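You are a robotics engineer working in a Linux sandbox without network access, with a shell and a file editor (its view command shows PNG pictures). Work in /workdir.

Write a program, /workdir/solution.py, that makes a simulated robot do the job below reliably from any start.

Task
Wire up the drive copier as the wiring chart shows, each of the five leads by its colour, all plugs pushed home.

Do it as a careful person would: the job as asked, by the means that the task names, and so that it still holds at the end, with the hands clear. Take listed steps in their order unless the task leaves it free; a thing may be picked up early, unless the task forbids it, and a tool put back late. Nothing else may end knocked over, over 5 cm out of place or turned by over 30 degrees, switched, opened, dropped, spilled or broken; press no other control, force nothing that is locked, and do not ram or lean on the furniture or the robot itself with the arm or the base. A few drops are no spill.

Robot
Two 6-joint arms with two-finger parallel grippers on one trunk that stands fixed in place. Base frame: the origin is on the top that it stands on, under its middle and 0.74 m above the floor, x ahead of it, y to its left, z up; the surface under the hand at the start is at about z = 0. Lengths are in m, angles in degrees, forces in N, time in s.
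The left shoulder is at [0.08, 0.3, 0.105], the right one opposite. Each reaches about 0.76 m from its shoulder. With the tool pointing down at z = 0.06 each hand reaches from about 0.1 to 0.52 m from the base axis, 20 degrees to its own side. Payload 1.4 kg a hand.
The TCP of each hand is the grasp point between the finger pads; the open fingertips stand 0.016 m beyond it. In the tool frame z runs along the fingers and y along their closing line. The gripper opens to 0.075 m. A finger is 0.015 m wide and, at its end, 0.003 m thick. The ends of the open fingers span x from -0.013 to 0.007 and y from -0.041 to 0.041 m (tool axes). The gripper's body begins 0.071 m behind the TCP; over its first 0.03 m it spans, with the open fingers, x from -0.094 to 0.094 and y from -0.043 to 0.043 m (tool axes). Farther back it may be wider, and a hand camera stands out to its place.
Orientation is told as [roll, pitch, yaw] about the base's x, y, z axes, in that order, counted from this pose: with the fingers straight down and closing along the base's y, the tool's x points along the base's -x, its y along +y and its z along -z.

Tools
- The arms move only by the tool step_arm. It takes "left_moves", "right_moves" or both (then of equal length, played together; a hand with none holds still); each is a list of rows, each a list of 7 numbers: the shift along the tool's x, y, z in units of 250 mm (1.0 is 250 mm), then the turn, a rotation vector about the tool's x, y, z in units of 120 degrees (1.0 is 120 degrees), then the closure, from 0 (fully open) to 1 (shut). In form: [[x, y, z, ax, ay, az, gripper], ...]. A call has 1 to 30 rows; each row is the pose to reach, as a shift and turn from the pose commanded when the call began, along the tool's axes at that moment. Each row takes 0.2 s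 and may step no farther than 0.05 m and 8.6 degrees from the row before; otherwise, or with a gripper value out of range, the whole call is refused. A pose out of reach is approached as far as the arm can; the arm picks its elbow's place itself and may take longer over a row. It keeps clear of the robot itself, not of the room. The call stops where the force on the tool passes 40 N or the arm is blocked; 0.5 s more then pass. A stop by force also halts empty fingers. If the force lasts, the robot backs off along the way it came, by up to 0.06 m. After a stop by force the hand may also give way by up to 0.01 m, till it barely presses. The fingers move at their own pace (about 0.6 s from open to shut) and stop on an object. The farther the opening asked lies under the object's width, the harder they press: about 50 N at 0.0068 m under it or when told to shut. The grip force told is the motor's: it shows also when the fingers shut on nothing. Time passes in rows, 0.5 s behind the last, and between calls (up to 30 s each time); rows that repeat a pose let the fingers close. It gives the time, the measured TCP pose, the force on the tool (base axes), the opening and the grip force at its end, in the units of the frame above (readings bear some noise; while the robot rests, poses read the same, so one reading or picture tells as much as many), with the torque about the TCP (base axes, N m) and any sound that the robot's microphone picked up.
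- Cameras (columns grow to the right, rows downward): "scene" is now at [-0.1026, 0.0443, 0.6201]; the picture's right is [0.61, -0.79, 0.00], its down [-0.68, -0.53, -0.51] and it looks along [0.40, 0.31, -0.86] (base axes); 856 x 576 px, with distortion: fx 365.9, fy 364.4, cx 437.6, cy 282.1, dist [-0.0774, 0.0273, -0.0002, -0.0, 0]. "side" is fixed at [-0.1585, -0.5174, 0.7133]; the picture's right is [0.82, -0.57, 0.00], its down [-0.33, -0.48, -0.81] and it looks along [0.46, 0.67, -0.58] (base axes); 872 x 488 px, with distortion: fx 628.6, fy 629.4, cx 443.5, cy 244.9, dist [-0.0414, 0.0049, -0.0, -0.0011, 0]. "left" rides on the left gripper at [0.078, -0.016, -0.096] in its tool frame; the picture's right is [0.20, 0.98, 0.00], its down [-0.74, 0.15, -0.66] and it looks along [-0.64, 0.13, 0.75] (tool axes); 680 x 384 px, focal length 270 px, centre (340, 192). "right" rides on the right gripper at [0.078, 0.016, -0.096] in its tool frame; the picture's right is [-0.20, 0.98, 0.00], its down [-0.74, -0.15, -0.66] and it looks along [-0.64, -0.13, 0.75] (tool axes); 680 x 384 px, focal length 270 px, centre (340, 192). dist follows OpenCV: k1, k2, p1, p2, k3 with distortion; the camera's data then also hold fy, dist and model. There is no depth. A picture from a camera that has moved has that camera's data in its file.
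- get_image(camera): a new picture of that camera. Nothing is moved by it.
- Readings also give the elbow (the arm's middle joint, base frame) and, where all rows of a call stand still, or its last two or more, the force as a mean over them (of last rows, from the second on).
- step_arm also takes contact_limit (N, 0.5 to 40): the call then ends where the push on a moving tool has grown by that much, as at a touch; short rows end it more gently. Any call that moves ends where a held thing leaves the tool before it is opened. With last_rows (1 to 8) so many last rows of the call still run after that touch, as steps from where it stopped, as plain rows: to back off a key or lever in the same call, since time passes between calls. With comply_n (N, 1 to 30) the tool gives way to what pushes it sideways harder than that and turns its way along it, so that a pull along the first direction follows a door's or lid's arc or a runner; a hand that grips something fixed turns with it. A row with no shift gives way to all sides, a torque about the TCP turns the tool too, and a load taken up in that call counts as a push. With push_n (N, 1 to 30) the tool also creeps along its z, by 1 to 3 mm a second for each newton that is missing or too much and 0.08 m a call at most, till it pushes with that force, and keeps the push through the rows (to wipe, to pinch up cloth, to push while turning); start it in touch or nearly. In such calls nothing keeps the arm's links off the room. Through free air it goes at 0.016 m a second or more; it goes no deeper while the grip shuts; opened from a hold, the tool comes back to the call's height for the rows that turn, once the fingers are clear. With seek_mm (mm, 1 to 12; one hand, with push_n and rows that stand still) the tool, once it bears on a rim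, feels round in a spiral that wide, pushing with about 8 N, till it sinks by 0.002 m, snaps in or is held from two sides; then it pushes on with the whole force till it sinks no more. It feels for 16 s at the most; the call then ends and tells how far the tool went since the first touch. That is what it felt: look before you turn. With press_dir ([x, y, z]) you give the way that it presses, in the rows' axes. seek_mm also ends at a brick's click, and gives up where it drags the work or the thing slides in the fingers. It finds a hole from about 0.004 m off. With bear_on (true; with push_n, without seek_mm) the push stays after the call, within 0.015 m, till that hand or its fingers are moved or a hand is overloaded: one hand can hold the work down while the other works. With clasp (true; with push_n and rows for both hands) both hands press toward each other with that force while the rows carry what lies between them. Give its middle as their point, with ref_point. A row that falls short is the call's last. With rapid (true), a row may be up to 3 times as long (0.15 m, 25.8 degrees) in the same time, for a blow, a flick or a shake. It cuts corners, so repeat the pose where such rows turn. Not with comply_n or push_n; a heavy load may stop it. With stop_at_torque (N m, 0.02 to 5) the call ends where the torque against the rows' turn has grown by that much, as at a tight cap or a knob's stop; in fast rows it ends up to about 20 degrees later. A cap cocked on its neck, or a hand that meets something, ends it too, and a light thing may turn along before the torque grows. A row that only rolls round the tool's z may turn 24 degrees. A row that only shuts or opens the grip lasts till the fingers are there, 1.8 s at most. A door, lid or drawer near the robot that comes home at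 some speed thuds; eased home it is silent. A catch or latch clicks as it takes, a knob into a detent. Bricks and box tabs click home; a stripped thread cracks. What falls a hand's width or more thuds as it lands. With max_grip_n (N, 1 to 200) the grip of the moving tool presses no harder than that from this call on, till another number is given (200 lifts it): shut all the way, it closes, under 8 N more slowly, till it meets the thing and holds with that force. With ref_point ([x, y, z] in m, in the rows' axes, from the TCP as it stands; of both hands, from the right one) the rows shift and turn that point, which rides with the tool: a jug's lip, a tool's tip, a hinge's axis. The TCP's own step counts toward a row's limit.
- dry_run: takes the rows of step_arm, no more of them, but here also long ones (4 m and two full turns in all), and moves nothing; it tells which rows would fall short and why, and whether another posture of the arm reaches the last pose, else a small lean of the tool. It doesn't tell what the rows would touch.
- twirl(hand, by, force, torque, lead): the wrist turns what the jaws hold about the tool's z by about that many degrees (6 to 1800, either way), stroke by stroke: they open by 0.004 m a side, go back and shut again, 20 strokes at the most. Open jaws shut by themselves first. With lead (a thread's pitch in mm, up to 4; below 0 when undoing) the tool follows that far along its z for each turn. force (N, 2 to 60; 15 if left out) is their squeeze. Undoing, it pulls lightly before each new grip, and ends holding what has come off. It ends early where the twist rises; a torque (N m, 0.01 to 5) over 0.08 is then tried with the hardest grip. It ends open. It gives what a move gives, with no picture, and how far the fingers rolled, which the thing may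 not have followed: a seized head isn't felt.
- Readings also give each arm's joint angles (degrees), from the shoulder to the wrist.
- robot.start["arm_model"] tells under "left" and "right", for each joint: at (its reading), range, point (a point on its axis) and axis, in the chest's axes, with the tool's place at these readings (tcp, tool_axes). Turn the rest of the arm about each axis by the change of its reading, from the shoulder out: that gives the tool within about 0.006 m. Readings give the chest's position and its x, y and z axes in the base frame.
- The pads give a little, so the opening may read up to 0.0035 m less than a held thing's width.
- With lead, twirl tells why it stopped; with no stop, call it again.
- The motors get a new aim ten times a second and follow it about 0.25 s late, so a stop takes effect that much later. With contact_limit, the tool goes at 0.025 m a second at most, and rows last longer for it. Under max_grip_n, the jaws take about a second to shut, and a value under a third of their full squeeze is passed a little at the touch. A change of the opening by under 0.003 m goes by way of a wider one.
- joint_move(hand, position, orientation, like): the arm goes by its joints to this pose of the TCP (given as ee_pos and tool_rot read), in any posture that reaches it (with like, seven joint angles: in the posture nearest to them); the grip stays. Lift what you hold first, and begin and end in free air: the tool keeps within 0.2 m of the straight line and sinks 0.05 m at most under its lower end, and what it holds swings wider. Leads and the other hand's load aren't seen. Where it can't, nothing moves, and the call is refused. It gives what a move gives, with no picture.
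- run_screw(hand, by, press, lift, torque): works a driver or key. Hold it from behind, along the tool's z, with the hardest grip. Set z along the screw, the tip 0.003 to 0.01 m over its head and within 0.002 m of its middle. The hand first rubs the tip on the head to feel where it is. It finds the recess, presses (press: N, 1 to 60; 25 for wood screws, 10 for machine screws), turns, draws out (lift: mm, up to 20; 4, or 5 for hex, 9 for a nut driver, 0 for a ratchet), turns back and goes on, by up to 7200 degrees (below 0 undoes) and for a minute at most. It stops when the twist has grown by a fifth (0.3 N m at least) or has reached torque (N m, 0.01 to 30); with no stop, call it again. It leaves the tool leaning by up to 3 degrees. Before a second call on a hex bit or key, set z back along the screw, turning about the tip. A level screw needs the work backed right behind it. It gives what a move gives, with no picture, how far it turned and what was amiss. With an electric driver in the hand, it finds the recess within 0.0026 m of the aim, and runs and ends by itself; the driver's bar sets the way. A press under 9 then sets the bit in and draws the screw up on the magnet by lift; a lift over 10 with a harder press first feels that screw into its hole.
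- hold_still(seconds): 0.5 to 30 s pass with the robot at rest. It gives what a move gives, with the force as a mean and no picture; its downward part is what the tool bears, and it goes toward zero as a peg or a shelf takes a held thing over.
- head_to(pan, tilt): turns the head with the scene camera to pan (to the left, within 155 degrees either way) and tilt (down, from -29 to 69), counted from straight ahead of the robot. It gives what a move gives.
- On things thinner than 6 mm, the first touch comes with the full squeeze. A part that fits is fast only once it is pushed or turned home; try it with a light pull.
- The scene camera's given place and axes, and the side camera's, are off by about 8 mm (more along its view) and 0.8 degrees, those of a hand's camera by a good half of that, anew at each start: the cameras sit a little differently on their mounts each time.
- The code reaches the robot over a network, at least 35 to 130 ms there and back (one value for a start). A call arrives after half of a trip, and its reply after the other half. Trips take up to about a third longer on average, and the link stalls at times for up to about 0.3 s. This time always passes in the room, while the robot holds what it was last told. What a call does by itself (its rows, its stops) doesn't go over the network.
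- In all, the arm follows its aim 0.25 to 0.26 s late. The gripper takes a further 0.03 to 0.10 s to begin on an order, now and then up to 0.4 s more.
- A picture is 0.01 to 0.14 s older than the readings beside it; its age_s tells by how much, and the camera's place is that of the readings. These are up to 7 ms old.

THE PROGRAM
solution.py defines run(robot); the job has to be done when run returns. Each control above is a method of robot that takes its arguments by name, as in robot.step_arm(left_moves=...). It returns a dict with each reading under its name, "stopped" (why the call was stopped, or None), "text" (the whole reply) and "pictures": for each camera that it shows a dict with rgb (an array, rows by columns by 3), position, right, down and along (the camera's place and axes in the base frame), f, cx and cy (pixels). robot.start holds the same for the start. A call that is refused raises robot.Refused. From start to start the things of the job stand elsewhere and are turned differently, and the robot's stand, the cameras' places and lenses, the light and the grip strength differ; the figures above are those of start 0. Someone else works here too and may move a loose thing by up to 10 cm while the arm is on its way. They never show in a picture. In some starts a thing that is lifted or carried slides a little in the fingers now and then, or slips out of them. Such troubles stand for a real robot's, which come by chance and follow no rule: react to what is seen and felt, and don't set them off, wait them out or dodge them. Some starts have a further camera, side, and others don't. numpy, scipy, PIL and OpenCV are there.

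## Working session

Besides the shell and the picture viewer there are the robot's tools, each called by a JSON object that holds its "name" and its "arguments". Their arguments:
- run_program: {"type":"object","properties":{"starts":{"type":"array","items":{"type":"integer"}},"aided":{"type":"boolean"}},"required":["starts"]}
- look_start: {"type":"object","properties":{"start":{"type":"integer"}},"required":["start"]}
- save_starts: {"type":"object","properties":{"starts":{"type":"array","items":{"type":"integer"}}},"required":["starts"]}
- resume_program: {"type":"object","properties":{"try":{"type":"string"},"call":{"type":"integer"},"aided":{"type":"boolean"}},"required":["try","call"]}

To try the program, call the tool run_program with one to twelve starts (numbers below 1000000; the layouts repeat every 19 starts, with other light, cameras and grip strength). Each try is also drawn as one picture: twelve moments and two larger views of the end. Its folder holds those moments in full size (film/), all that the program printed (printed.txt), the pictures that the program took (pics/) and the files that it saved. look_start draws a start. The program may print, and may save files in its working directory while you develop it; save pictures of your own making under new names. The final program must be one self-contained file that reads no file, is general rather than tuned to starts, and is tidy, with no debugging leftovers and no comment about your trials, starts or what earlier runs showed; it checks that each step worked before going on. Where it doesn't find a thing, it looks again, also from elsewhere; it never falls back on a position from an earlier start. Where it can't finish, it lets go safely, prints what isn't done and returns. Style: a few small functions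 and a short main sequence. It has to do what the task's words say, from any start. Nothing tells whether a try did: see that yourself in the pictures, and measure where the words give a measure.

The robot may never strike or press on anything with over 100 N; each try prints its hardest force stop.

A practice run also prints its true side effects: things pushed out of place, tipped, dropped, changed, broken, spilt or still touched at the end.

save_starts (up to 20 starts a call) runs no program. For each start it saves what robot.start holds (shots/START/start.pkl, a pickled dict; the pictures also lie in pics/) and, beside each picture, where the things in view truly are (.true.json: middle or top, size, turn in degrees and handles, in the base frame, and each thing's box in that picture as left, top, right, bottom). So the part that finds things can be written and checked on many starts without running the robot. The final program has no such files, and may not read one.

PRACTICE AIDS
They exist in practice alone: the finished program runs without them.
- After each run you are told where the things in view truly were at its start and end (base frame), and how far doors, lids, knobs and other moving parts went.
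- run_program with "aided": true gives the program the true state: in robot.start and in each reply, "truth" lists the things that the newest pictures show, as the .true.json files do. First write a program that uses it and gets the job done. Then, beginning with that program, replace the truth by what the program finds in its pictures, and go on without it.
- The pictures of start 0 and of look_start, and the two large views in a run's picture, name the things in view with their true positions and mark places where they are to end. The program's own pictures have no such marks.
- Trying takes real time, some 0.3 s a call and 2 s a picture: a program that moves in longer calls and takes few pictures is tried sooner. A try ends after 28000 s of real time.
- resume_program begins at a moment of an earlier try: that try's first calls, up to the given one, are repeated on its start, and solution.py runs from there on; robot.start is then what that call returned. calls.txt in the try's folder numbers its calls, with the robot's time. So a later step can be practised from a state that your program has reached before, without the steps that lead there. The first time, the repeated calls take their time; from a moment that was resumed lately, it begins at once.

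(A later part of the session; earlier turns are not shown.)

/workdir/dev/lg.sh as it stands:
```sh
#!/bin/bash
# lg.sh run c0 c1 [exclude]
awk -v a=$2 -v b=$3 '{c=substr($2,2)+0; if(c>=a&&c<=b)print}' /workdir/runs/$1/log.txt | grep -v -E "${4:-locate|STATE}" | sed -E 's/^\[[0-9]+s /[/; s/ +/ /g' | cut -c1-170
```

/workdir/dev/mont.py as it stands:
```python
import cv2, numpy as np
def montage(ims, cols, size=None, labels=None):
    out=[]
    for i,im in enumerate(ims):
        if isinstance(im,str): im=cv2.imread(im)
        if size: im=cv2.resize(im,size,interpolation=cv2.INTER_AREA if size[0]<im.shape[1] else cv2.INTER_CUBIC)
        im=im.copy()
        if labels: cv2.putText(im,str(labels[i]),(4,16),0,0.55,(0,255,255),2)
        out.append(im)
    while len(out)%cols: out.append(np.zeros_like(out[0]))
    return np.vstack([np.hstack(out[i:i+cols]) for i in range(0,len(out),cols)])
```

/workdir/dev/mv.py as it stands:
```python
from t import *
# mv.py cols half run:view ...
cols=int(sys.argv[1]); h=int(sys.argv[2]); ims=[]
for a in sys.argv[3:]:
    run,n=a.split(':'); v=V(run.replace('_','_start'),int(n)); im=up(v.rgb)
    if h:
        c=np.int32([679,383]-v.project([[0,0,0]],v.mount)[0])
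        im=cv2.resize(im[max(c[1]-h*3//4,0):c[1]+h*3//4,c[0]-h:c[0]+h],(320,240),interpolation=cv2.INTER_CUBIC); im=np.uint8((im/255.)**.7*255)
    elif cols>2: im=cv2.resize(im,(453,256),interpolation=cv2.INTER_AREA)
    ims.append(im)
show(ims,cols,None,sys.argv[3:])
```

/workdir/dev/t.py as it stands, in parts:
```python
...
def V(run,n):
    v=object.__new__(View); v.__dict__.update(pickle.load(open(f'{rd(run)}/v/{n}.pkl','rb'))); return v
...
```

{"name": "run_program", "arguments": {"starts": [20,39,43,38,25,46,29,31], "aided": true}}

```text
start 20: the program ran to its end; ended at 513 s after 500 calls; force stops 0; side effects: none; picture: runs/026_start20/film.png
truly, at the start (base frame, m): yellow network lead middle [0.334, 0.394, 0.003]; yellow network plug middle [0.333, 0.592, 0.007], turned 0.0 degrees; yellow network plug middle [0.336, 0.196, 0.007], turned -179.0 degrees; red power lead middle [0.293, 0.448, 0.003]; red power plug middle [0.294, 0.646, 0.006], turned -1.0 degrees; red power plug middle [0.29, 0.251, 0.006], turned 179.0 degrees; green data lead middle [0.261, 0.326, 0.003]; green data plug middle [0.253, 0.523, 0.005], turned 3.0 degrees; green data plug middle [0.27, 0.129, 0.005], turned -177.0 degrees; black power lead middle [0.194, 0.44, 0.003]; black power plug middle [0.237, 0.632, 0.006], turned -12.0 degrees; black power plug middle [0.148, 0.248, 0.006], turned 171.0 degrees; blue data lead middle [0.179, 0.276, 0.004]; blue data plug middle [0.161, 0.469, 0.005], turned -8.0 degrees; blue data plug middle [0.211, 0.082, 0.005], turned -175.0 degrees; knurled board screw middle [0.336, -0.272, 0.02], turned -90.0 degrees
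truly, at the end (base frame, m): yellow network lead middle [0.286, 0.247, 0.012]; yellow network plug middle [0.388, 0.321, 0.026], turned -90.0 degrees; yellow network plug middle [0.388, 0.171, 0.026], turned -90.0 degrees; red power lead middle [0.281, 0.453, 0.013]; red power plug middle [0.385, 0.489, 0.026], turned -90.0 degrees; red power plug middle [0.385, 0.435, 0.026], turned -90.0 degrees; green data lead middle [0.281, 0.303, 0.013]; green data plug middle [0.385, 0.359, 0.026], turned -90.0 degrees; green data plug middle [0.385, 0.252, 0.026], turned -90.0 degrees; black power lead middle [0.284, 0.549, 0.042]; black power plug middle [0.384, 0.58, 0.026], turned -88.0 degrees; black power plug middle [0.385, 0.524, 0.026], turned -88.0 degrees; blue data lead middle [0.293, 0.501, 0.02]; blue data plug middle [0.385, 0.618, 0.026], turned 92.0 degrees; blue data plug middle [0.385, 0.397, 0.026], turned 90.0 degrees; knurled board screw middle [0.336, -0.272, 0.02], turned -90.0 degrees

start 39: the program ran to its end; ended at 483 s after 474 calls; force stops 0; side effects: none; picture: runs/026_start39/film.png
truly, at the start (base frame, m): yellow network lead middle [0.334, 0.394, 0.003]; yellow network plug middle [0.333, 0.592, 0.007], turned 0.0 degrees; yellow network plug middle [0.336, 0.196, 0.007], turned -179.0 degrees; red power lead middle [0.293, 0.448, 0.003]; red power plug middle [0.294, 0.646, 0.006], turned -1.0 degrees; red power plug middle [0.29, 0.251, 0.006], turned 179.0 degrees; green data lead middle [0.261, 0.326, 0.003]; green data plug middle [0.253, 0.523, 0.005], turned 3.0 degrees; green data plug middle [0.27, 0.129, 0.005], turned -177.0 degrees; black power lead middle [0.194, 0.44, 0.003]; black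 power plug middle [0.237, 0.632, 0.006], turned -12.0 degrees; black power plug middle [0.148, 0.248, 0.006], turned 171.0 degrees; blue data lead middle [0.179, 0.276, 0.004]; blue data plug middle [0.161, 0.469, 0.005], turned -8.0 degrees; blue data plug middle [0.211, 0.082, 0.005], turned -175.0 degrees; knurled board screw middle [0.336, -0.272, 0.02], turned -90.0 degrees
truly, at the end (base frame, m): yellow network lead middle [0.286, 0.247, 0.012]; yellow network plug middle [0.388, 0.321, 0.026], turned -90.0 degrees; yellow network plug middle [0.388, 0.171, 0.026], turned -90.0 degrees; red power lead middle [0.281, 0.453, 0.013]; red power plug middle [0.385, 0.489, 0.026], turned -90.0 degrees; red power plug middle [0.385, 0.435, 0.026], turned -90.0 degrees; green data lead middle [0.281, 0.303, 0.013]; green data plug middle [0.385, 0.359, 0.026], turned -90.0 degrees; green data plug middle [0.385, 0.252, 0.025], turned -90.0 degrees; black power lead middle [0.286, 0.537, 0.011]; black power plug middle [0.385, 0.581, 0.026], turned -90.0 degrees; black power plug middle [0.385, 0.525, 0.026], turned -90.0 degrees; blue data lead middle [0.301, 0.517, 0.02]; blue data plug middle [0.385, 0.618, 0.026], turned 92.0 degrees; blue data plug middle [0.385, 0.397, 0.026], turned 90.0 degrees; knurled board screw middle [0.336, -0.272, 0.02], turned -90.0 degrees

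start 43: the program ran to its end; ended at 505 s after 431 calls; force stops 0; side effects: none; picture: runs/026_start43/film.png
truly, at the start (base frame, m): yellow network lead middle [0.339, 0.355, 0.004]; yellow network plug middle [0.327, 0.551, 0.007], turned -6.0 degrees; yellow network plug middle [0.362, 0.159, 0.007], turned -177.0 degrees; red power lead middle [0.327, 0.431, 0.003]; red power plug middle [0.363, 0.613, 0.006], turned 15.0 degrees; red power plug middle [0.301, 0.247, 0.006], turned -172.0 degrees; green data lead middle [0.246, 0.325, 0.003]; green data plug middle [0.253, 0.521, 0.005], turned -2.0 degrees; green data plug middle [0.24, 0.127, 0.005], turned 178.0 degrees; black power lead middle [0.211, 0.445, 0.003]; black power plug middle [0.203, 0.642, 0.006], turned 2.0 degrees; black power plug middle [0.219, 0.248, 0.006], turned -178.0 degrees; blue data lead middle [0.143, 0.357, 0.003]; blue data plug middle [0.1, 0.55, 0.005], turned 12.0 degrees; blue data plug middle [0.184, 0.165, 0.005], turned -168.0 degrees; knurled board screw middle [0.336, -0.272, 0.02], turned -90.0 degrees
truly, at the end (base frame, m): yellow network lead middle [0.346, 0.241, 0.012]; yellow network plug middle [0.388, 0.321, 0.026], turned -90.0 degrees; yellow network plug middle [0.388, 0.171, 0.026], turned -90.0 degrees; red power lead middle [0.3, 0.419, 0.012]; red power plug middle [0.385, 0.488, 0.026], turned -88.0 degrees; red power plug middle [0.385, 0.434, 0.026], turned -86.0 degrees; green data lead middle [0.281, 0.304, 0.012]; green data plug middle [0.385, 0.359, 0.026], turned -90.0 degrees; green data plug middle [0.385, 0.252, 0.026], turned -90.0 degrees; black power lead middle [0.28, 0.546, 0.011]; black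 power plug middle [0.385, 0.581, 0.026], turned -90.0 degrees; black power plug middle [0.385, 0.525, 0.025], turned -90.0 degrees; blue data lead middle [0.293, 0.503, 0.016]; blue data plug middle [0.384, 0.618, 0.025], turned -86.0 degrees; blue data plug middle [0.385, 0.397, 0.026], turned -90.0 degrees; knurled board screw middle [0.336, -0.272, 0.02], turned -90.0 degrees

start 38: the program ran to its end; ended at 424 s after 367 calls; force stops 0; side effects: none; picture: runs/026_start38/film.png
truly, at the start (base frame, m): yellow network lead middle [0.327, 0.345, 0.003]; yellow network plug middle [0.312, 0.542, 0.007], turned 5.0 degrees; yellow network plug middle [0.343, 0.147, 0.007], turned -175.0 degrees; red power lead middle [0.332, 0.455, 0.003]; red power plug middle [0.317, 0.652, 0.006], turned 4.0 degrees; red power plug middle [0.345, 0.258, 0.006], turned -176.0 degrees; green data lead middle [0.246, 0.27, 0.003]; green data plug middle [0.282, 0.463, 0.005], turned -18.0 degrees; green data plug middle [0.239, 0.074, 0.005], turned 180.0 degrees; black power lead middle [0.213, 0.428, 0.004]; black power plug middle [0.235, 0.624, 0.006], turned -3.0 degrees; black power plug middle [0.176, 0.235, 0.006], turned 168.0 degrees; blue data lead middle [0.188, 0.318, 0.003]; blue data plug middle [0.179, 0.515, 0.005], turned 2.0 degrees; blue data plug middle [0.196, 0.121, 0.005], turned -178.0 degrees; knurled board screw middle [0.336, -0.272, 0.02], turned -90.0 degrees
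truly, at the end (base frame, m): yellow network lead middle [0.286, 0.247, 0.012]; yellow network plug middle [0.388, 0.321, 0.026], turned -90.0 degrees; yellow network plug middle [0.388, 0.171, 0.026], turned -90.0 degrees; red power lead middle [0.281, 0.453, 0.012]; red power plug middle [0.385, 0.489, 0.026], turned -90.0 degrees; red power plug middle [0.385, 0.435, 0.026], turned -90.0 degrees; green data lead middle [0.281, 0.304, 0.013]; green data plug middle [0.385, 0.359, 0.026], turned -90.0 degrees; green data plug middle [0.385, 0.252, 0.026], turned -90.0 degrees; black power lead middle [0.28, 0.56, 0.012]; black power plug middle [0.385, 0.581, 0.025], turned -90.0 degrees; black power plug middle [0.385, 0.525, 0.026], turned -90.0 degrees; blue data lead middle [0.294, 0.505, 0.017]; blue data plug middle [0.385, 0.618, 0.026], turned -87.0 degrees; blue data plug middle [0.385, 0.397, 0.026], turned -90.0 degrees; knurled board screw middle [0.336, -0.272, 0.02], turned -90.0 degrees

start 25: the program ran to its end; ended at 489 s after 463 calls; force stops 0; side effects: none; picture: runs/026_start25/film.png
truly, at the start (base frame, m): yellow network lead middle [0.339, 0.332, 0.003]; yellow network plug middle [0.349, 0.529, 0.007], turned -3.0 degrees; yellow network plug middle [0.329, 0.134, 0.007], turned 177.0 degrees; red power lead middle [0.305, 0.455, 0.003]; red power plug middle [0.329, 0.651, 0.006], turned -7.0 degrees; red power plug middle [0.279, 0.26, 0.006], turned 173.0 degrees; green data lead middle [0.254, 0.357, 0.003]; green data plug middle [0.258, 0.554, 0.005], turned -1.0 degrees; green data plug middle [0.25, 0.16, 0.005], turned 179.0 degrees; black power lead middle [0.227, 0.429, 0.003]; black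 power plug middle [0.233, 0.626, 0.006], turned -2.0 degrees; black power plug middle [0.222, 0.232, 0.006], turned 178.0 degrees; blue data lead middle [0.162, 0.33, 0.003]; blue data plug middle [0.132, 0.525, 0.005], turned 9.0 degrees; blue data plug middle [0.191, 0.135, 0.005], turned -171.0 degrees; knurled board screw middle [0.336, -0.272, 0.02], turned -90.0 degrees
truly, at the end (base frame, m): yellow network lead middle [0.286, 0.247, 0.012]; yellow network plug middle [0.388, 0.321, 0.026], turned -90.0 degrees; yellow network plug middle [0.388, 0.171, 0.026], turned -90.0 degrees; red power lead middle [0.281, 0.449, 0.012]; red power plug middle [0.385, 0.489, 0.026], turned -90.0 degrees; red power plug middle [0.385, 0.435, 0.026], turned -90.0 degrees; green data lead middle [0.281, 0.304, 0.012]; green data plug middle [0.385, 0.359, 0.025], turned -90.0 degrees; green data plug middle [0.385, 0.252, 0.026], turned -90.0 degrees; black power lead middle [0.284, 0.534, 0.012]; black power plug middle [0.385, 0.581, 0.026], turned -90.0 degrees; black power plug middle [0.385, 0.525, 0.026], turned -90.0 degrees; blue data lead middle [0.294, 0.506, 0.017]; blue data plug middle [0.384, 0.618, 0.026], turned -88.0 degrees; blue data plug middle [0.385, 0.397, 0.026], turned -90.0 degrees; knurled board screw middle [0.336, -0.272, 0.02], turned -90.0 degrees

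start 46: the program ran to its end; ended at 449 s after 397 calls; force stops 0; side effects: none; picture: runs/026_start46/film.png
truly, at the start (base frame, m): yellow network lead middle [0.328, 0.301, 0.003]; yellow network plug middle [0.313, 0.498, 0.007], turned 4.0 degrees; yellow network plug middle [0.343, 0.103, 0.007], turned -176.0 degrees; red power lead middle [0.346, 0.43, 0.003]; red power plug middle [0.333, 0.627, 0.006], turned 3.0 degrees; red power plug middle [0.357, 0.233, 0.006], turned -177.0 degrees; green data lead middle [0.24, 0.268, 0.003]; green data plug middle [0.24, 0.465, 0.005], turned -1.0 degrees; green data plug middle [0.243, 0.071, 0.005], turned -179.0 degrees; black power lead middle [0.189, 0.45, 0.004]; black power plug middle [0.169, 0.646, 0.006], turned 5.0 degrees; black power plug middle [0.204, 0.254, 0.006], turned -179.0 degrees; blue data lead middle [0.216, 0.449, 0.003]; blue data plug middle [0.271, 0.638, 0.005], turned -18.0 degrees; blue data plug middle [0.158, 0.261, 0.005], turned 164.0 degrees; knurled board screw middle [0.336, -0.272, 0.02], turned -90.0 degrees
truly, at the end (base frame, m): yellow network lead middle [0.286, 0.249, 0.012]; yellow network plug middle [0.388, 0.321, 0.026], turned -90.0 degrees; yellow network plug middle [0.388, 0.171, 0.026], turned -90.0 degrees; red power lead middle [0.284, 0.441, 0.012]; red power plug middle [0.385, 0.489, 0.026], turned -90.0 degrees; red power plug middle [0.385, 0.435, 0.026], turned -90.0 degrees; green data lead middle [0.281, 0.303, 0.013]; green data plug middle [0.385, 0.359, 0.026], turned -90.0 degrees; green data plug middle [0.385, 0.252, 0.026], turned -90.0 degrees; black power lead middle [0.28, 0.554, 0.011]; black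 power plug middle [0.385, 0.581, 0.025], turned -90.0 degrees; black power plug middle [0.385, 0.525, 0.025], turned -90.0 degrees; blue data lead middle [0.294, 0.506, 0.015]; blue data plug middle [0.385, 0.397, 0.026], turned -90.0 degrees; knurled board screw middle [0.336, -0.272, 0.02], turned -90.0 degrees; new board middle [0.366, -0.22, 0.021], turned -90.0 degrees

start 29: the program ran to its end; ended at 483 s after 389 calls; force stops 0; side effects: none; picture: runs/026_start29/film.png
truly, at the start (base frame, m): yellow network lead middle [0.349, 0.314, 0.003]; yellow network plug middle [0.362, 0.512, 0.007], turned -4.0 degrees; yellow network plug middle [0.336, 0.116, 0.007], turned 176.0 degrees; red power lead middle [0.304, 0.371, 0.003]; red power plug middle [0.307, 0.568, 0.006], turned -1.0 degrees; red power plug middle [0.3, 0.174, 0.006], turned 179.0 degrees; green data lead middle [0.264, 0.297, 0.003]; green data plug middle [0.25, 0.494, 0.005], turned 4.0 degrees; green data plug middle [0.279, 0.101, 0.005], turned -176.0 degrees; black power lead middle [0.236, 0.43, 0.003]; black power plug middle [0.246, 0.627, 0.006], turned -3.0 degrees; black power plug middle [0.227, 0.233, 0.006], turned 177.0 degrees; blue data lead middle [0.179, 0.334, 0.003]; blue data plug middle [0.185, 0.531, 0.005], turned -2.0 degrees; blue data plug middle [0.171, 0.137, 0.005], turned 178.0 degrees; knurled board screw middle [0.336, -0.272, 0.02], turned -90.0 degrees
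truly, at the end (base frame, m): yellow network lead middle [0.286, 0.249, 0.012]; yellow network plug middle [0.388, 0.321, 0.026], turned -90.0 degrees; yellow network plug middle [0.388, 0.171, 0.026], turned -90.0 degrees; red power lead middle [0.283, 0.444, 0.012]; red power plug middle [0.385, 0.489, 0.026], turned -90.0 degrees; red power plug middle [0.385, 0.435, 0.026], turned -90.0 degrees; green data lead middle [0.281, 0.303, 0.013]; green data plug middle [0.385, 0.359, 0.026], turned -90.0 degrees; green data plug middle [0.385, 0.252, 0.026], turned -90.0 degrees; black power lead middle [0.28, 0.559, 0.012]; black power plug middle [0.385, 0.581, 0.026], turned -90.0 degrees; black power plug middle [0.385, 0.525, 0.026], turned -90.0 degrees; blue data lead middle [0.294, 0.506, 0.016]; blue data plug middle [0.385, 0.619, 0.026], turned -89.0 degrees; blue data plug middle [0.385, 0.397, 0.026], turned -90.0 degrees; knurled board screw middle [0.336, -0.272, 0.02], turned -90.0 degrees

start 31: the program ran to its end; ended at 508 s after 415 calls; force stops 0; side effects: none; picture: runs/026_start31/film.png
truly, at the start (base frame, m): yellow network lead middle [0.36, 0.35, 0.003]; yellow network plug middle [0.36, 0.548, 0.007], turned 0.0 degrees; yellow network plug middle [0.36, 0.152, 0.007], turned 180.0 degrees; red power lead middle [0.276, 0.426, 0.003]; red power plug middle [0.261, 0.623, 0.006], turned 4.0 degrees; red power plug middle [0.289, 0.229, 0.006], turned -176.0 degrees; green data lead middle [0.238, 0.322, 0.003]; green data plug middle [0.25, 0.518, 0.005], turned -3.0 degrees; green data plug middle [0.227, 0.125, 0.005], turned 177.0 degrees; black power lead middle [0.219, 0.407, 0.003]; black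 power plug middle [0.218, 0.604, 0.006], turned 0.0 degrees; black power plug middle [0.22, 0.21, 0.006], turned -180.0 degrees; blue data lead middle [0.175, 0.411, 0.003]; blue data plug middle [0.178, 0.608, 0.005], turned -1.0 degrees; blue data plug middle [0.17, 0.214, 0.005], turned 179.0 degrees; knurled board screw middle [0.336, -0.272, 0.02], turned -90.0 degrees
truly, at the end (base frame, m): yellow network lead middle [0.286, 0.248, 0.012]; yellow network plug middle [0.388, 0.321, 0.026], turned -90.0 degrees; yellow network plug middle [0.388, 0.171, 0.026], turned -90.0 degrees; red power lead middle [0.282, 0.447, 0.012]; red power plug middle [0.385, 0.489, 0.026], turned -90.0 degrees; red power plug middle [0.385, 0.435, 0.026], turned -90.0 degrees; green data lead middle [0.281, 0.304, 0.013]; green data plug middle [0.385, 0.359, 0.026], turned -90.0 degrees; green data plug middle [0.385, 0.252, 0.026], turned -90.0 degrees; black power lead middle [0.28, 0.55, 0.012]; black power plug middle [0.385, 0.581, 0.026], turned -90.0 degrees; black power plug middle [0.385, 0.525, 0.025], turned -90.0 degrees; blue data lead middle [0.294, 0.506, 0.017]; blue data plug middle [0.385, 0.618, 0.026], turned -88.0 degrees; blue data plug middle [0.385, 0.397, 0.026], turned -90.0 degrees; knurled board screw middle [0.336, -0.272, 0.02], turned -90.0 degrees
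```

```bash
cd /workdir && python3 dev/sum.py '026*'
```

```text
026_start20 509s c498  |3:GapH |4:GapH |1:GapH |2:GDGapH |5:GapH |0:G! |0:GapH |8:GD |9:GapH |7:GaaaapH |6:GaapH |8:GapH [0,-1,0,0,0,0,0,0,0,0]
   c282 v52 ['stopped in row 8 (left hand): the held thing left the tool; the commanded p']
   0 c282 v52 stopped in row 8 (left hand): the held thing left the tool; the commanded pose is now the 
026_start25 486s c461  |3:GapH |4:GapH |1:GaapH |2:GDGaphpH |5:GaapapH |0:GaapH |8:GD |9:GapH |7:GapH |6:GapH |8:GapH [-1,0,0,0,0,0,0,0,0,0]
026_start29 479s c387  |3:GapH |4:GapH |1:GapH |2:GaapH |5:GaaapH |0:GaaapH |8:GD |9:GapH |7:GaapH |6:GapH |8:GaapapH [0,0,0,0,0,0,0,0,0,0]
026_start31 505s c413  |3:GaapH |4:GapH |1:GapH |2:GapH |0:GapapH |5:GDGaaaapH |8:GD |9:GapH |7:GapH |6:G! |6:GapH |8:GapH [0,0,0,0,0,0,0,0,0,0]
   c323 v74 ['stopped in row 9 (left hand): the held thing left the tool; the commanded p']
   6 c323 v74 stopped in row 9 (left hand): the held thing left the tool; the commanded pose is now the 
026_start38 420s c365  |3:GapH |4:GapH |1:GaapH |2:GapH |5:GapH |0:GapH |8:GD |9:GapH |7:GapH |6:GapH |8:GapH [0,0,0,0,0,0,0,0,0,0]
026_start39 480s c472  |3:GaaapH |4:GapH |1:GapH |2:GDGapH |5:GapH |0:! |0:GapH |8:GD |9:GapH |7:GapH |6:GapH |8:GapH [0,0,0,0,0,0,0,0,0,0]
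   0 c272 v52 something holds the hand back
026_start43 501s c429  |3:GDGapH |4:GapH |1:GaaaaapH |2:GapH |5:GaaapH |0:GaphpH |8:GD |9:GapH |7:GapH |6:GapH |8:GapH [-1,0,0,0,0,0,0,0,0,0]
026_start46 445s c395  |3:GaapH |4:GaaapH |0:GaapH |5:GDGapapH |1:GapH |2:GapH |8:GD |9:GapH |7:GaapH |6:GaapH |8:GapH [0,0,0,0,0,0,0,0,0,0]
```

```bash
cd /workdir/dev; python3 - <<'E'
from t import *
for k in (14,16,30,40,44,46,48,50,52,55,58,60,90):
    v=V('026_start39',k); print(k,[(np.round(t['centre'],3).tolist(),t['yaw'],t['tilt'],t['size']) for t in v.truth if t['name']=='blue data plug'])
print([t for t in v.truth if 'data plug' in t['name']][:4])
E
cd ..; dev/lg.sh 026_start39 255 300 | head -30;  dev/lg.sh 026_start20 268 290 | head -30; dev/lg.sh 026_start31 308 330 | head -30
```

```text
14 [([0.161, 0.469, 0.005], -8.0, 90, [0.017, 0.01, 0.046]), ([0.211, 0.082, 0.005], -175.0, 90, [0.017, 0.01, 0.046])]
16 [([0.161, 0.469, 0.005], -8.0, 90, [0.017, 0.01, 0.046]), ([0.211, 0.082, 0.005], -175.0, 90, [0.017, 0.01, 0.046])]
30 [([0.161, 0.469, 0.005], -8.0, 90, [0.017, 0.01, 0.046]), ([0.211, 0.082, 0.005], -175.0, 90, [0.017, 0.01, 0.046])]
40 [([0.211, 0.495, 0.011], 3.0, 85, [0.017, 0.01, 0.046]), ([0.22, 0.108, 0.005], 160.0, 90, [0.017, 0.01, 0.046])]
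44 [([0.235, 0.499, 0.012], -174.0, 91, [0.017, 0.01, 0.046]), ([0.243, 0.106, 0.005], -6.0, 90, [0.017, 0.01, 0.046])]
46 [([0.235, 0.499, 0.012], -174.0, 91, [0.017, 0.01, 0.046]), ([0.306, 0.395, 0.051], 90.0, 68, [0.017, 0.01, 0.046])]
48 [([0.235, 0.499, 0.012], -174.0, 91, [0.017, 0.01, 0.046]), ([0.348, 0.398, 0.027], 90.0, 92, [0.017, 0.01, 0.046])]
50 [([0.231, 0.501, 0.011], 136.0, 96, [0.017, 0.01, 0.046]), ([0.385, 0.397, 0.026], 90.0, 90, [0.017, 0.01, 0.046])]
52 [([0.231, 0.501, 0.011], 136.0, 96, [0.017, 0.01, 0.046]), ([0.385, 0.397, 0.026], 90.0, 90, [0.017, 0.01, 0.046])]
55 [([0.225, 0.503, 0.008], 150.0, 86, [0.017, 0.01, 0.046]), ([0.385, 0.397, 0.026], 90.0, 90, [0.017, 0.01, 0.046])]
58 [([0.349, 0.617, 0.029], 93.0, 82, [0.017, 0.01, 0.046]), ([0.385, 0.397, 0.026], 90.0, 90, [0.017, 0.01, 0.046])]
60 [([0.379, 0.618, 0.027], 92.0, 88, [0.017, 0.01, 0.046]), ([0.385, 0.397, 0.026], 90.0, 90, [0.017, 0.01, 0.046])]
90 [([0.385, 0.618, 0.026], 92.0, 89, [0.017, 0.01, 0.046]), ([0.385, 0.397, 0.026], 90.0, 90, [0.017, 0.01, 0.046])]
[{'name': 'green data plug', 'centre': [0.385, 0.359, 0.026], 'size': [0.017, 0.01, 0.046], 'yaw': -90.0, 'tilt': 91, 'foot_top_z': [0.02, 0.031]}, {'name': 'green data plug', 'centre': [0.385, 0.252, 0.025], 'size': [0.017, 0.01, 0.046], 'yaw': -90.0, 'tilt': 92, 'foot_top_z': [0.02, 0.031]}, {'name': 'blue data plug', 'centre': [0.385, 0.618, 0.026], 'size': [0.017, 0.01, 0.046], 'yaw': 92.0, 'tilt': 89, 'foot_top_z': [0.021, 0.032]}, {'name': 'blue data plug', 'centre': [0.385, 0.397, 0.026], 'size': [0.017, 0.01, 0.046], 'yaw': 90.0, 'tilt': 90, 'foot_top_z': [0.021, 0.031]}]
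[c256 v49] held [-1.47 -0.22 0.72 -0. -1.59 0. ] (231,501,11|135,96,h17) (380,397,26|90,90,h11)
[c256 v49] pressed [5.82 0.16 4.21] seen [ 2.41 0.08 1.44 -0.05 -0.94 -0.13]
[c257 v49] !! ['heard: snap']
[c257 v49] pushed 18 True [ 8.85 -0.09 2.14]
[c259 v49] ========= 0 blue [0.27 0.45 0.53 0.41 0.37 0.29] [ 0.08 -0.07 -0.17 0.13 0.04 0.08]
[c262 v50] spot blue []
[c265 v51] spot blue [(2.12, 237.0, 503.0, 5.0, 45)]
[c266 v51] grasp 0 0 0
[c270 v52] spot blue [(1.96, 234.0, 505.0, 5.0, 42)]
[c271 v52] grasp 0 0 0
[c272 v52] TROUBLE something holds the hand back
[c277 v53] inspect 0 [-1.41 -0.3 -0.13 -0.78 1.33 1.42] [0.37] [0.]
[c277 v53] ========= 0 blue [0.27 0.44 0.54 0.43 0.37 0.29] [ 0.08 -0.04 -0.19 0.1 0.04 0.08]
[c280 v54] spot blue []
[c283 v55] spot blue [(2.3, 229.0, 505.0, 5.0, 58)]
[c284 v55] grasp 0 0 0
[c288 v56] spot blue [(2.14, 227.0, 507.0, 5.0, 57)]
[c289 v56] grasp 0 0 0
[c293 v56] at [ 3.95 -1.32 2.92 -0.19 -0.98 0.13] (225,504,7|151,81,h17) (385,397,26|90,90,h10)
[c294 v56] gripped 1.1
[c268 v51] grasp 0 0 0
[c272 v52] spot blue [(1.98, 229.0, 533.0, 5.0, 51)]
[c273 v52] grasp 0 0 0
[c277 v52] at [ 3.91 0.29 2.39 0.17 -0.86 0.1 ] (228,530,5|141,90,h10) (385,397,26|90,90,h10)
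[c278 v52] gripped 1.0
[c282 v52] !! ['stopped in row 8 (left hand): the held thing left the tool; the commanded pose is now the measured one']
[c282 v52] TROUBLE stopped in row 8 (left hand): the held thing left the tool; the commanded pose is now the measured one
[c290 v53] inspect 0 [-1.87 -0.05 0.02 -1.16 -0.37 1.02] [0.36] [0.]
[c290 v53] ========= 0 blue [0.31 0.47 0.48 0.44 0.42 0.31] [ 0.02 -0.06 -0.07 0.02 -0.04 0.08]
[c308 v72] !! ['heard: snap']
[c308 v72] pushed 18 True [13.7 1.13 0.95]
[c310 v72] ========= 6 green [0.28 0.48 0.63 0.51 0.44 0.42] [-0.04 -0.06 -0.12 -0.04 -0.07 -0.06]
[c313 v73] spot green [(2.51, 251.0, 344.0, 5.0, 81), (2.42, 197.0, -46.0, 5.0, -88)]
[c314 v73] grasp 0 0 0
[c318 v74] spot green [(2.02, 251.0, 345.0, 5.0, 84)]
[c319 v74] grasp 0 0 0
[c320 v74] at [-1.48 0.11 -0.06 0.24 0.22 0.06] (250,344,5|-9,90,h10) (195,-42,5|-179,90,h10)
[c321 v74] gripped 1.1
[c323 v74] !! ['stopped in row 9 (left hand): the held thing left the tool; the commanded pose is now the measured one']
[c323 v74] TROUBLE stopped in row 9 (left hand): the held thing left the tool; the commanded pose is now the measured one
```

```bash
cd /workdir/dev; python3 mv.py 2 0 026_39:52 026_20:52 026_31:74 026_31:76; sed -n '/^320 /,/^326 /p' ../runs/026_start31/replies.txt | cut -c1-200; sed -n '/^277 /,/^284 /p' ../runs/026_start20/replies.txt | cut -c1-200
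```

```text
320 396.9 step_arm {'left_moves': 10} [0.2496, 0.3338, 0.0199] [-0.3, -36.5, 84.1] [0.0, 0.1, 1.4] 0.0235 0.0 [9.1, -13.3, 0.0, 142.5, 52.8, 126.4, 93.8] []
321 398.5 step_arm {'left_moves': 4} [0.2496, 0.3338, 0.0194] [-0.2, -36.5, 84.1] [0.8, 0.3, 2.8] 0.0159 57.5 [9.1, -13.2, 0.0, 142.5, 52.7, 126.4, 93.8] []
322 398.5 dry_run {'left_moves': 7} None None None None None None ['every row is in reach']
323 401.6 step_arm {'left_moves': 9} [0.2467, 0.2991, 0.038] [-0.9, -36.7, 84.0] [-0.6, -0.5, 0.2] 0.0 38.8 [19.8, -11.9, 0.0, 137.2, 63.7, 125.7, 106.4] ['stopped in row 9 (left hand): the held thing
324 403.2 step_arm {'left_moves': 4} [0.2466, 0.2993, 0.038] [-0.9, -36.7, 84.1] [-0.3, 0.2, 0.8] 0.0099 0.1 [19.8, -11.9, 0.0, 137.2, 63.8, 125.7, 106.4] []
325 405.1 step_arm {'left_moves': 6} [0.2464, 0.2999, 0.0882] [-0.8, -36.7, 84.0] [-1.3, 0.8, -0.6] 0.0099 0.2 [19.7, -15.2, 0.0, 127.8, 76.4, 125.7, 106.3] []
326 405.1 dry_run {'left_moves': 5} None None None None None None ['every row is in reach']
277 254.4 step_arm {'left_moves': 1} [0.2182, 0.5306, 0.0254] [2.1, -37.7, 51.7] [0.9, 0.6, 1.8] 0.0233 0.0 [-55.1, -16.9, 0.0, 147.9, 11.3, 90.0, -2.7] []
278 256.2 step_arm {'left_moves': 4} [0.218, 0.531, 0.0253] [2.0, -37.7, 51.7] [0.5, -0.5, 2.5] 0.016 51.0 [-55.3, -16.9, 0.0, 147.9, 11.3, 89.8, -2.8] []
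279 256.2 dry_run {'left_moves': 7} None None None None None None ['every row is in reach']
280 258.6 step_arm {'left_moves': 9} [0.2047, 0.5045, 0.0483] [0.5, -39.5, 51.8] [3.0, -0.6, 0.3] 0.0156 51.6 [-55.5, -29.4, 0.0, 150.0, 19.9, 88.1, -2.9] []
281 258.6 dry_run {'left_moves': 9} None None None None None None ['every row is in reach']
282 260.8 step_arm {'left_moves': 12} [0.2607, 0.5339, 0.0659] [2.0, -29.1, 33.1] [0.5, 1.1, 1.2] 0.0 40.8 [-50.8, -7.0, 0.0, 126.7, 31.8, 83.4, -15.6] ['stopped in row 8 (left hand): the held thing l
283 262.4 step_arm {'left_moves': 4} [0.2606, 0.534, 0.0658] [1.9, -29.1, 33.1] [0.3, 0.0, 0.3] 0.0101 0.0 [-50.9, -7.0, 0.0, 126.7, 31.8, 83.3, -15.6] []
284 264.2 step_arm {'left_moves': 6} [0.2605, 0.5333, 0.116] [1.9, -29.1, 33.1] [0.1, 0.4, -1.1] 0.0101 0.0 [-50.7, -9.0, 0.0, 116.9, 43.7, 83.3, -15.5] []
```

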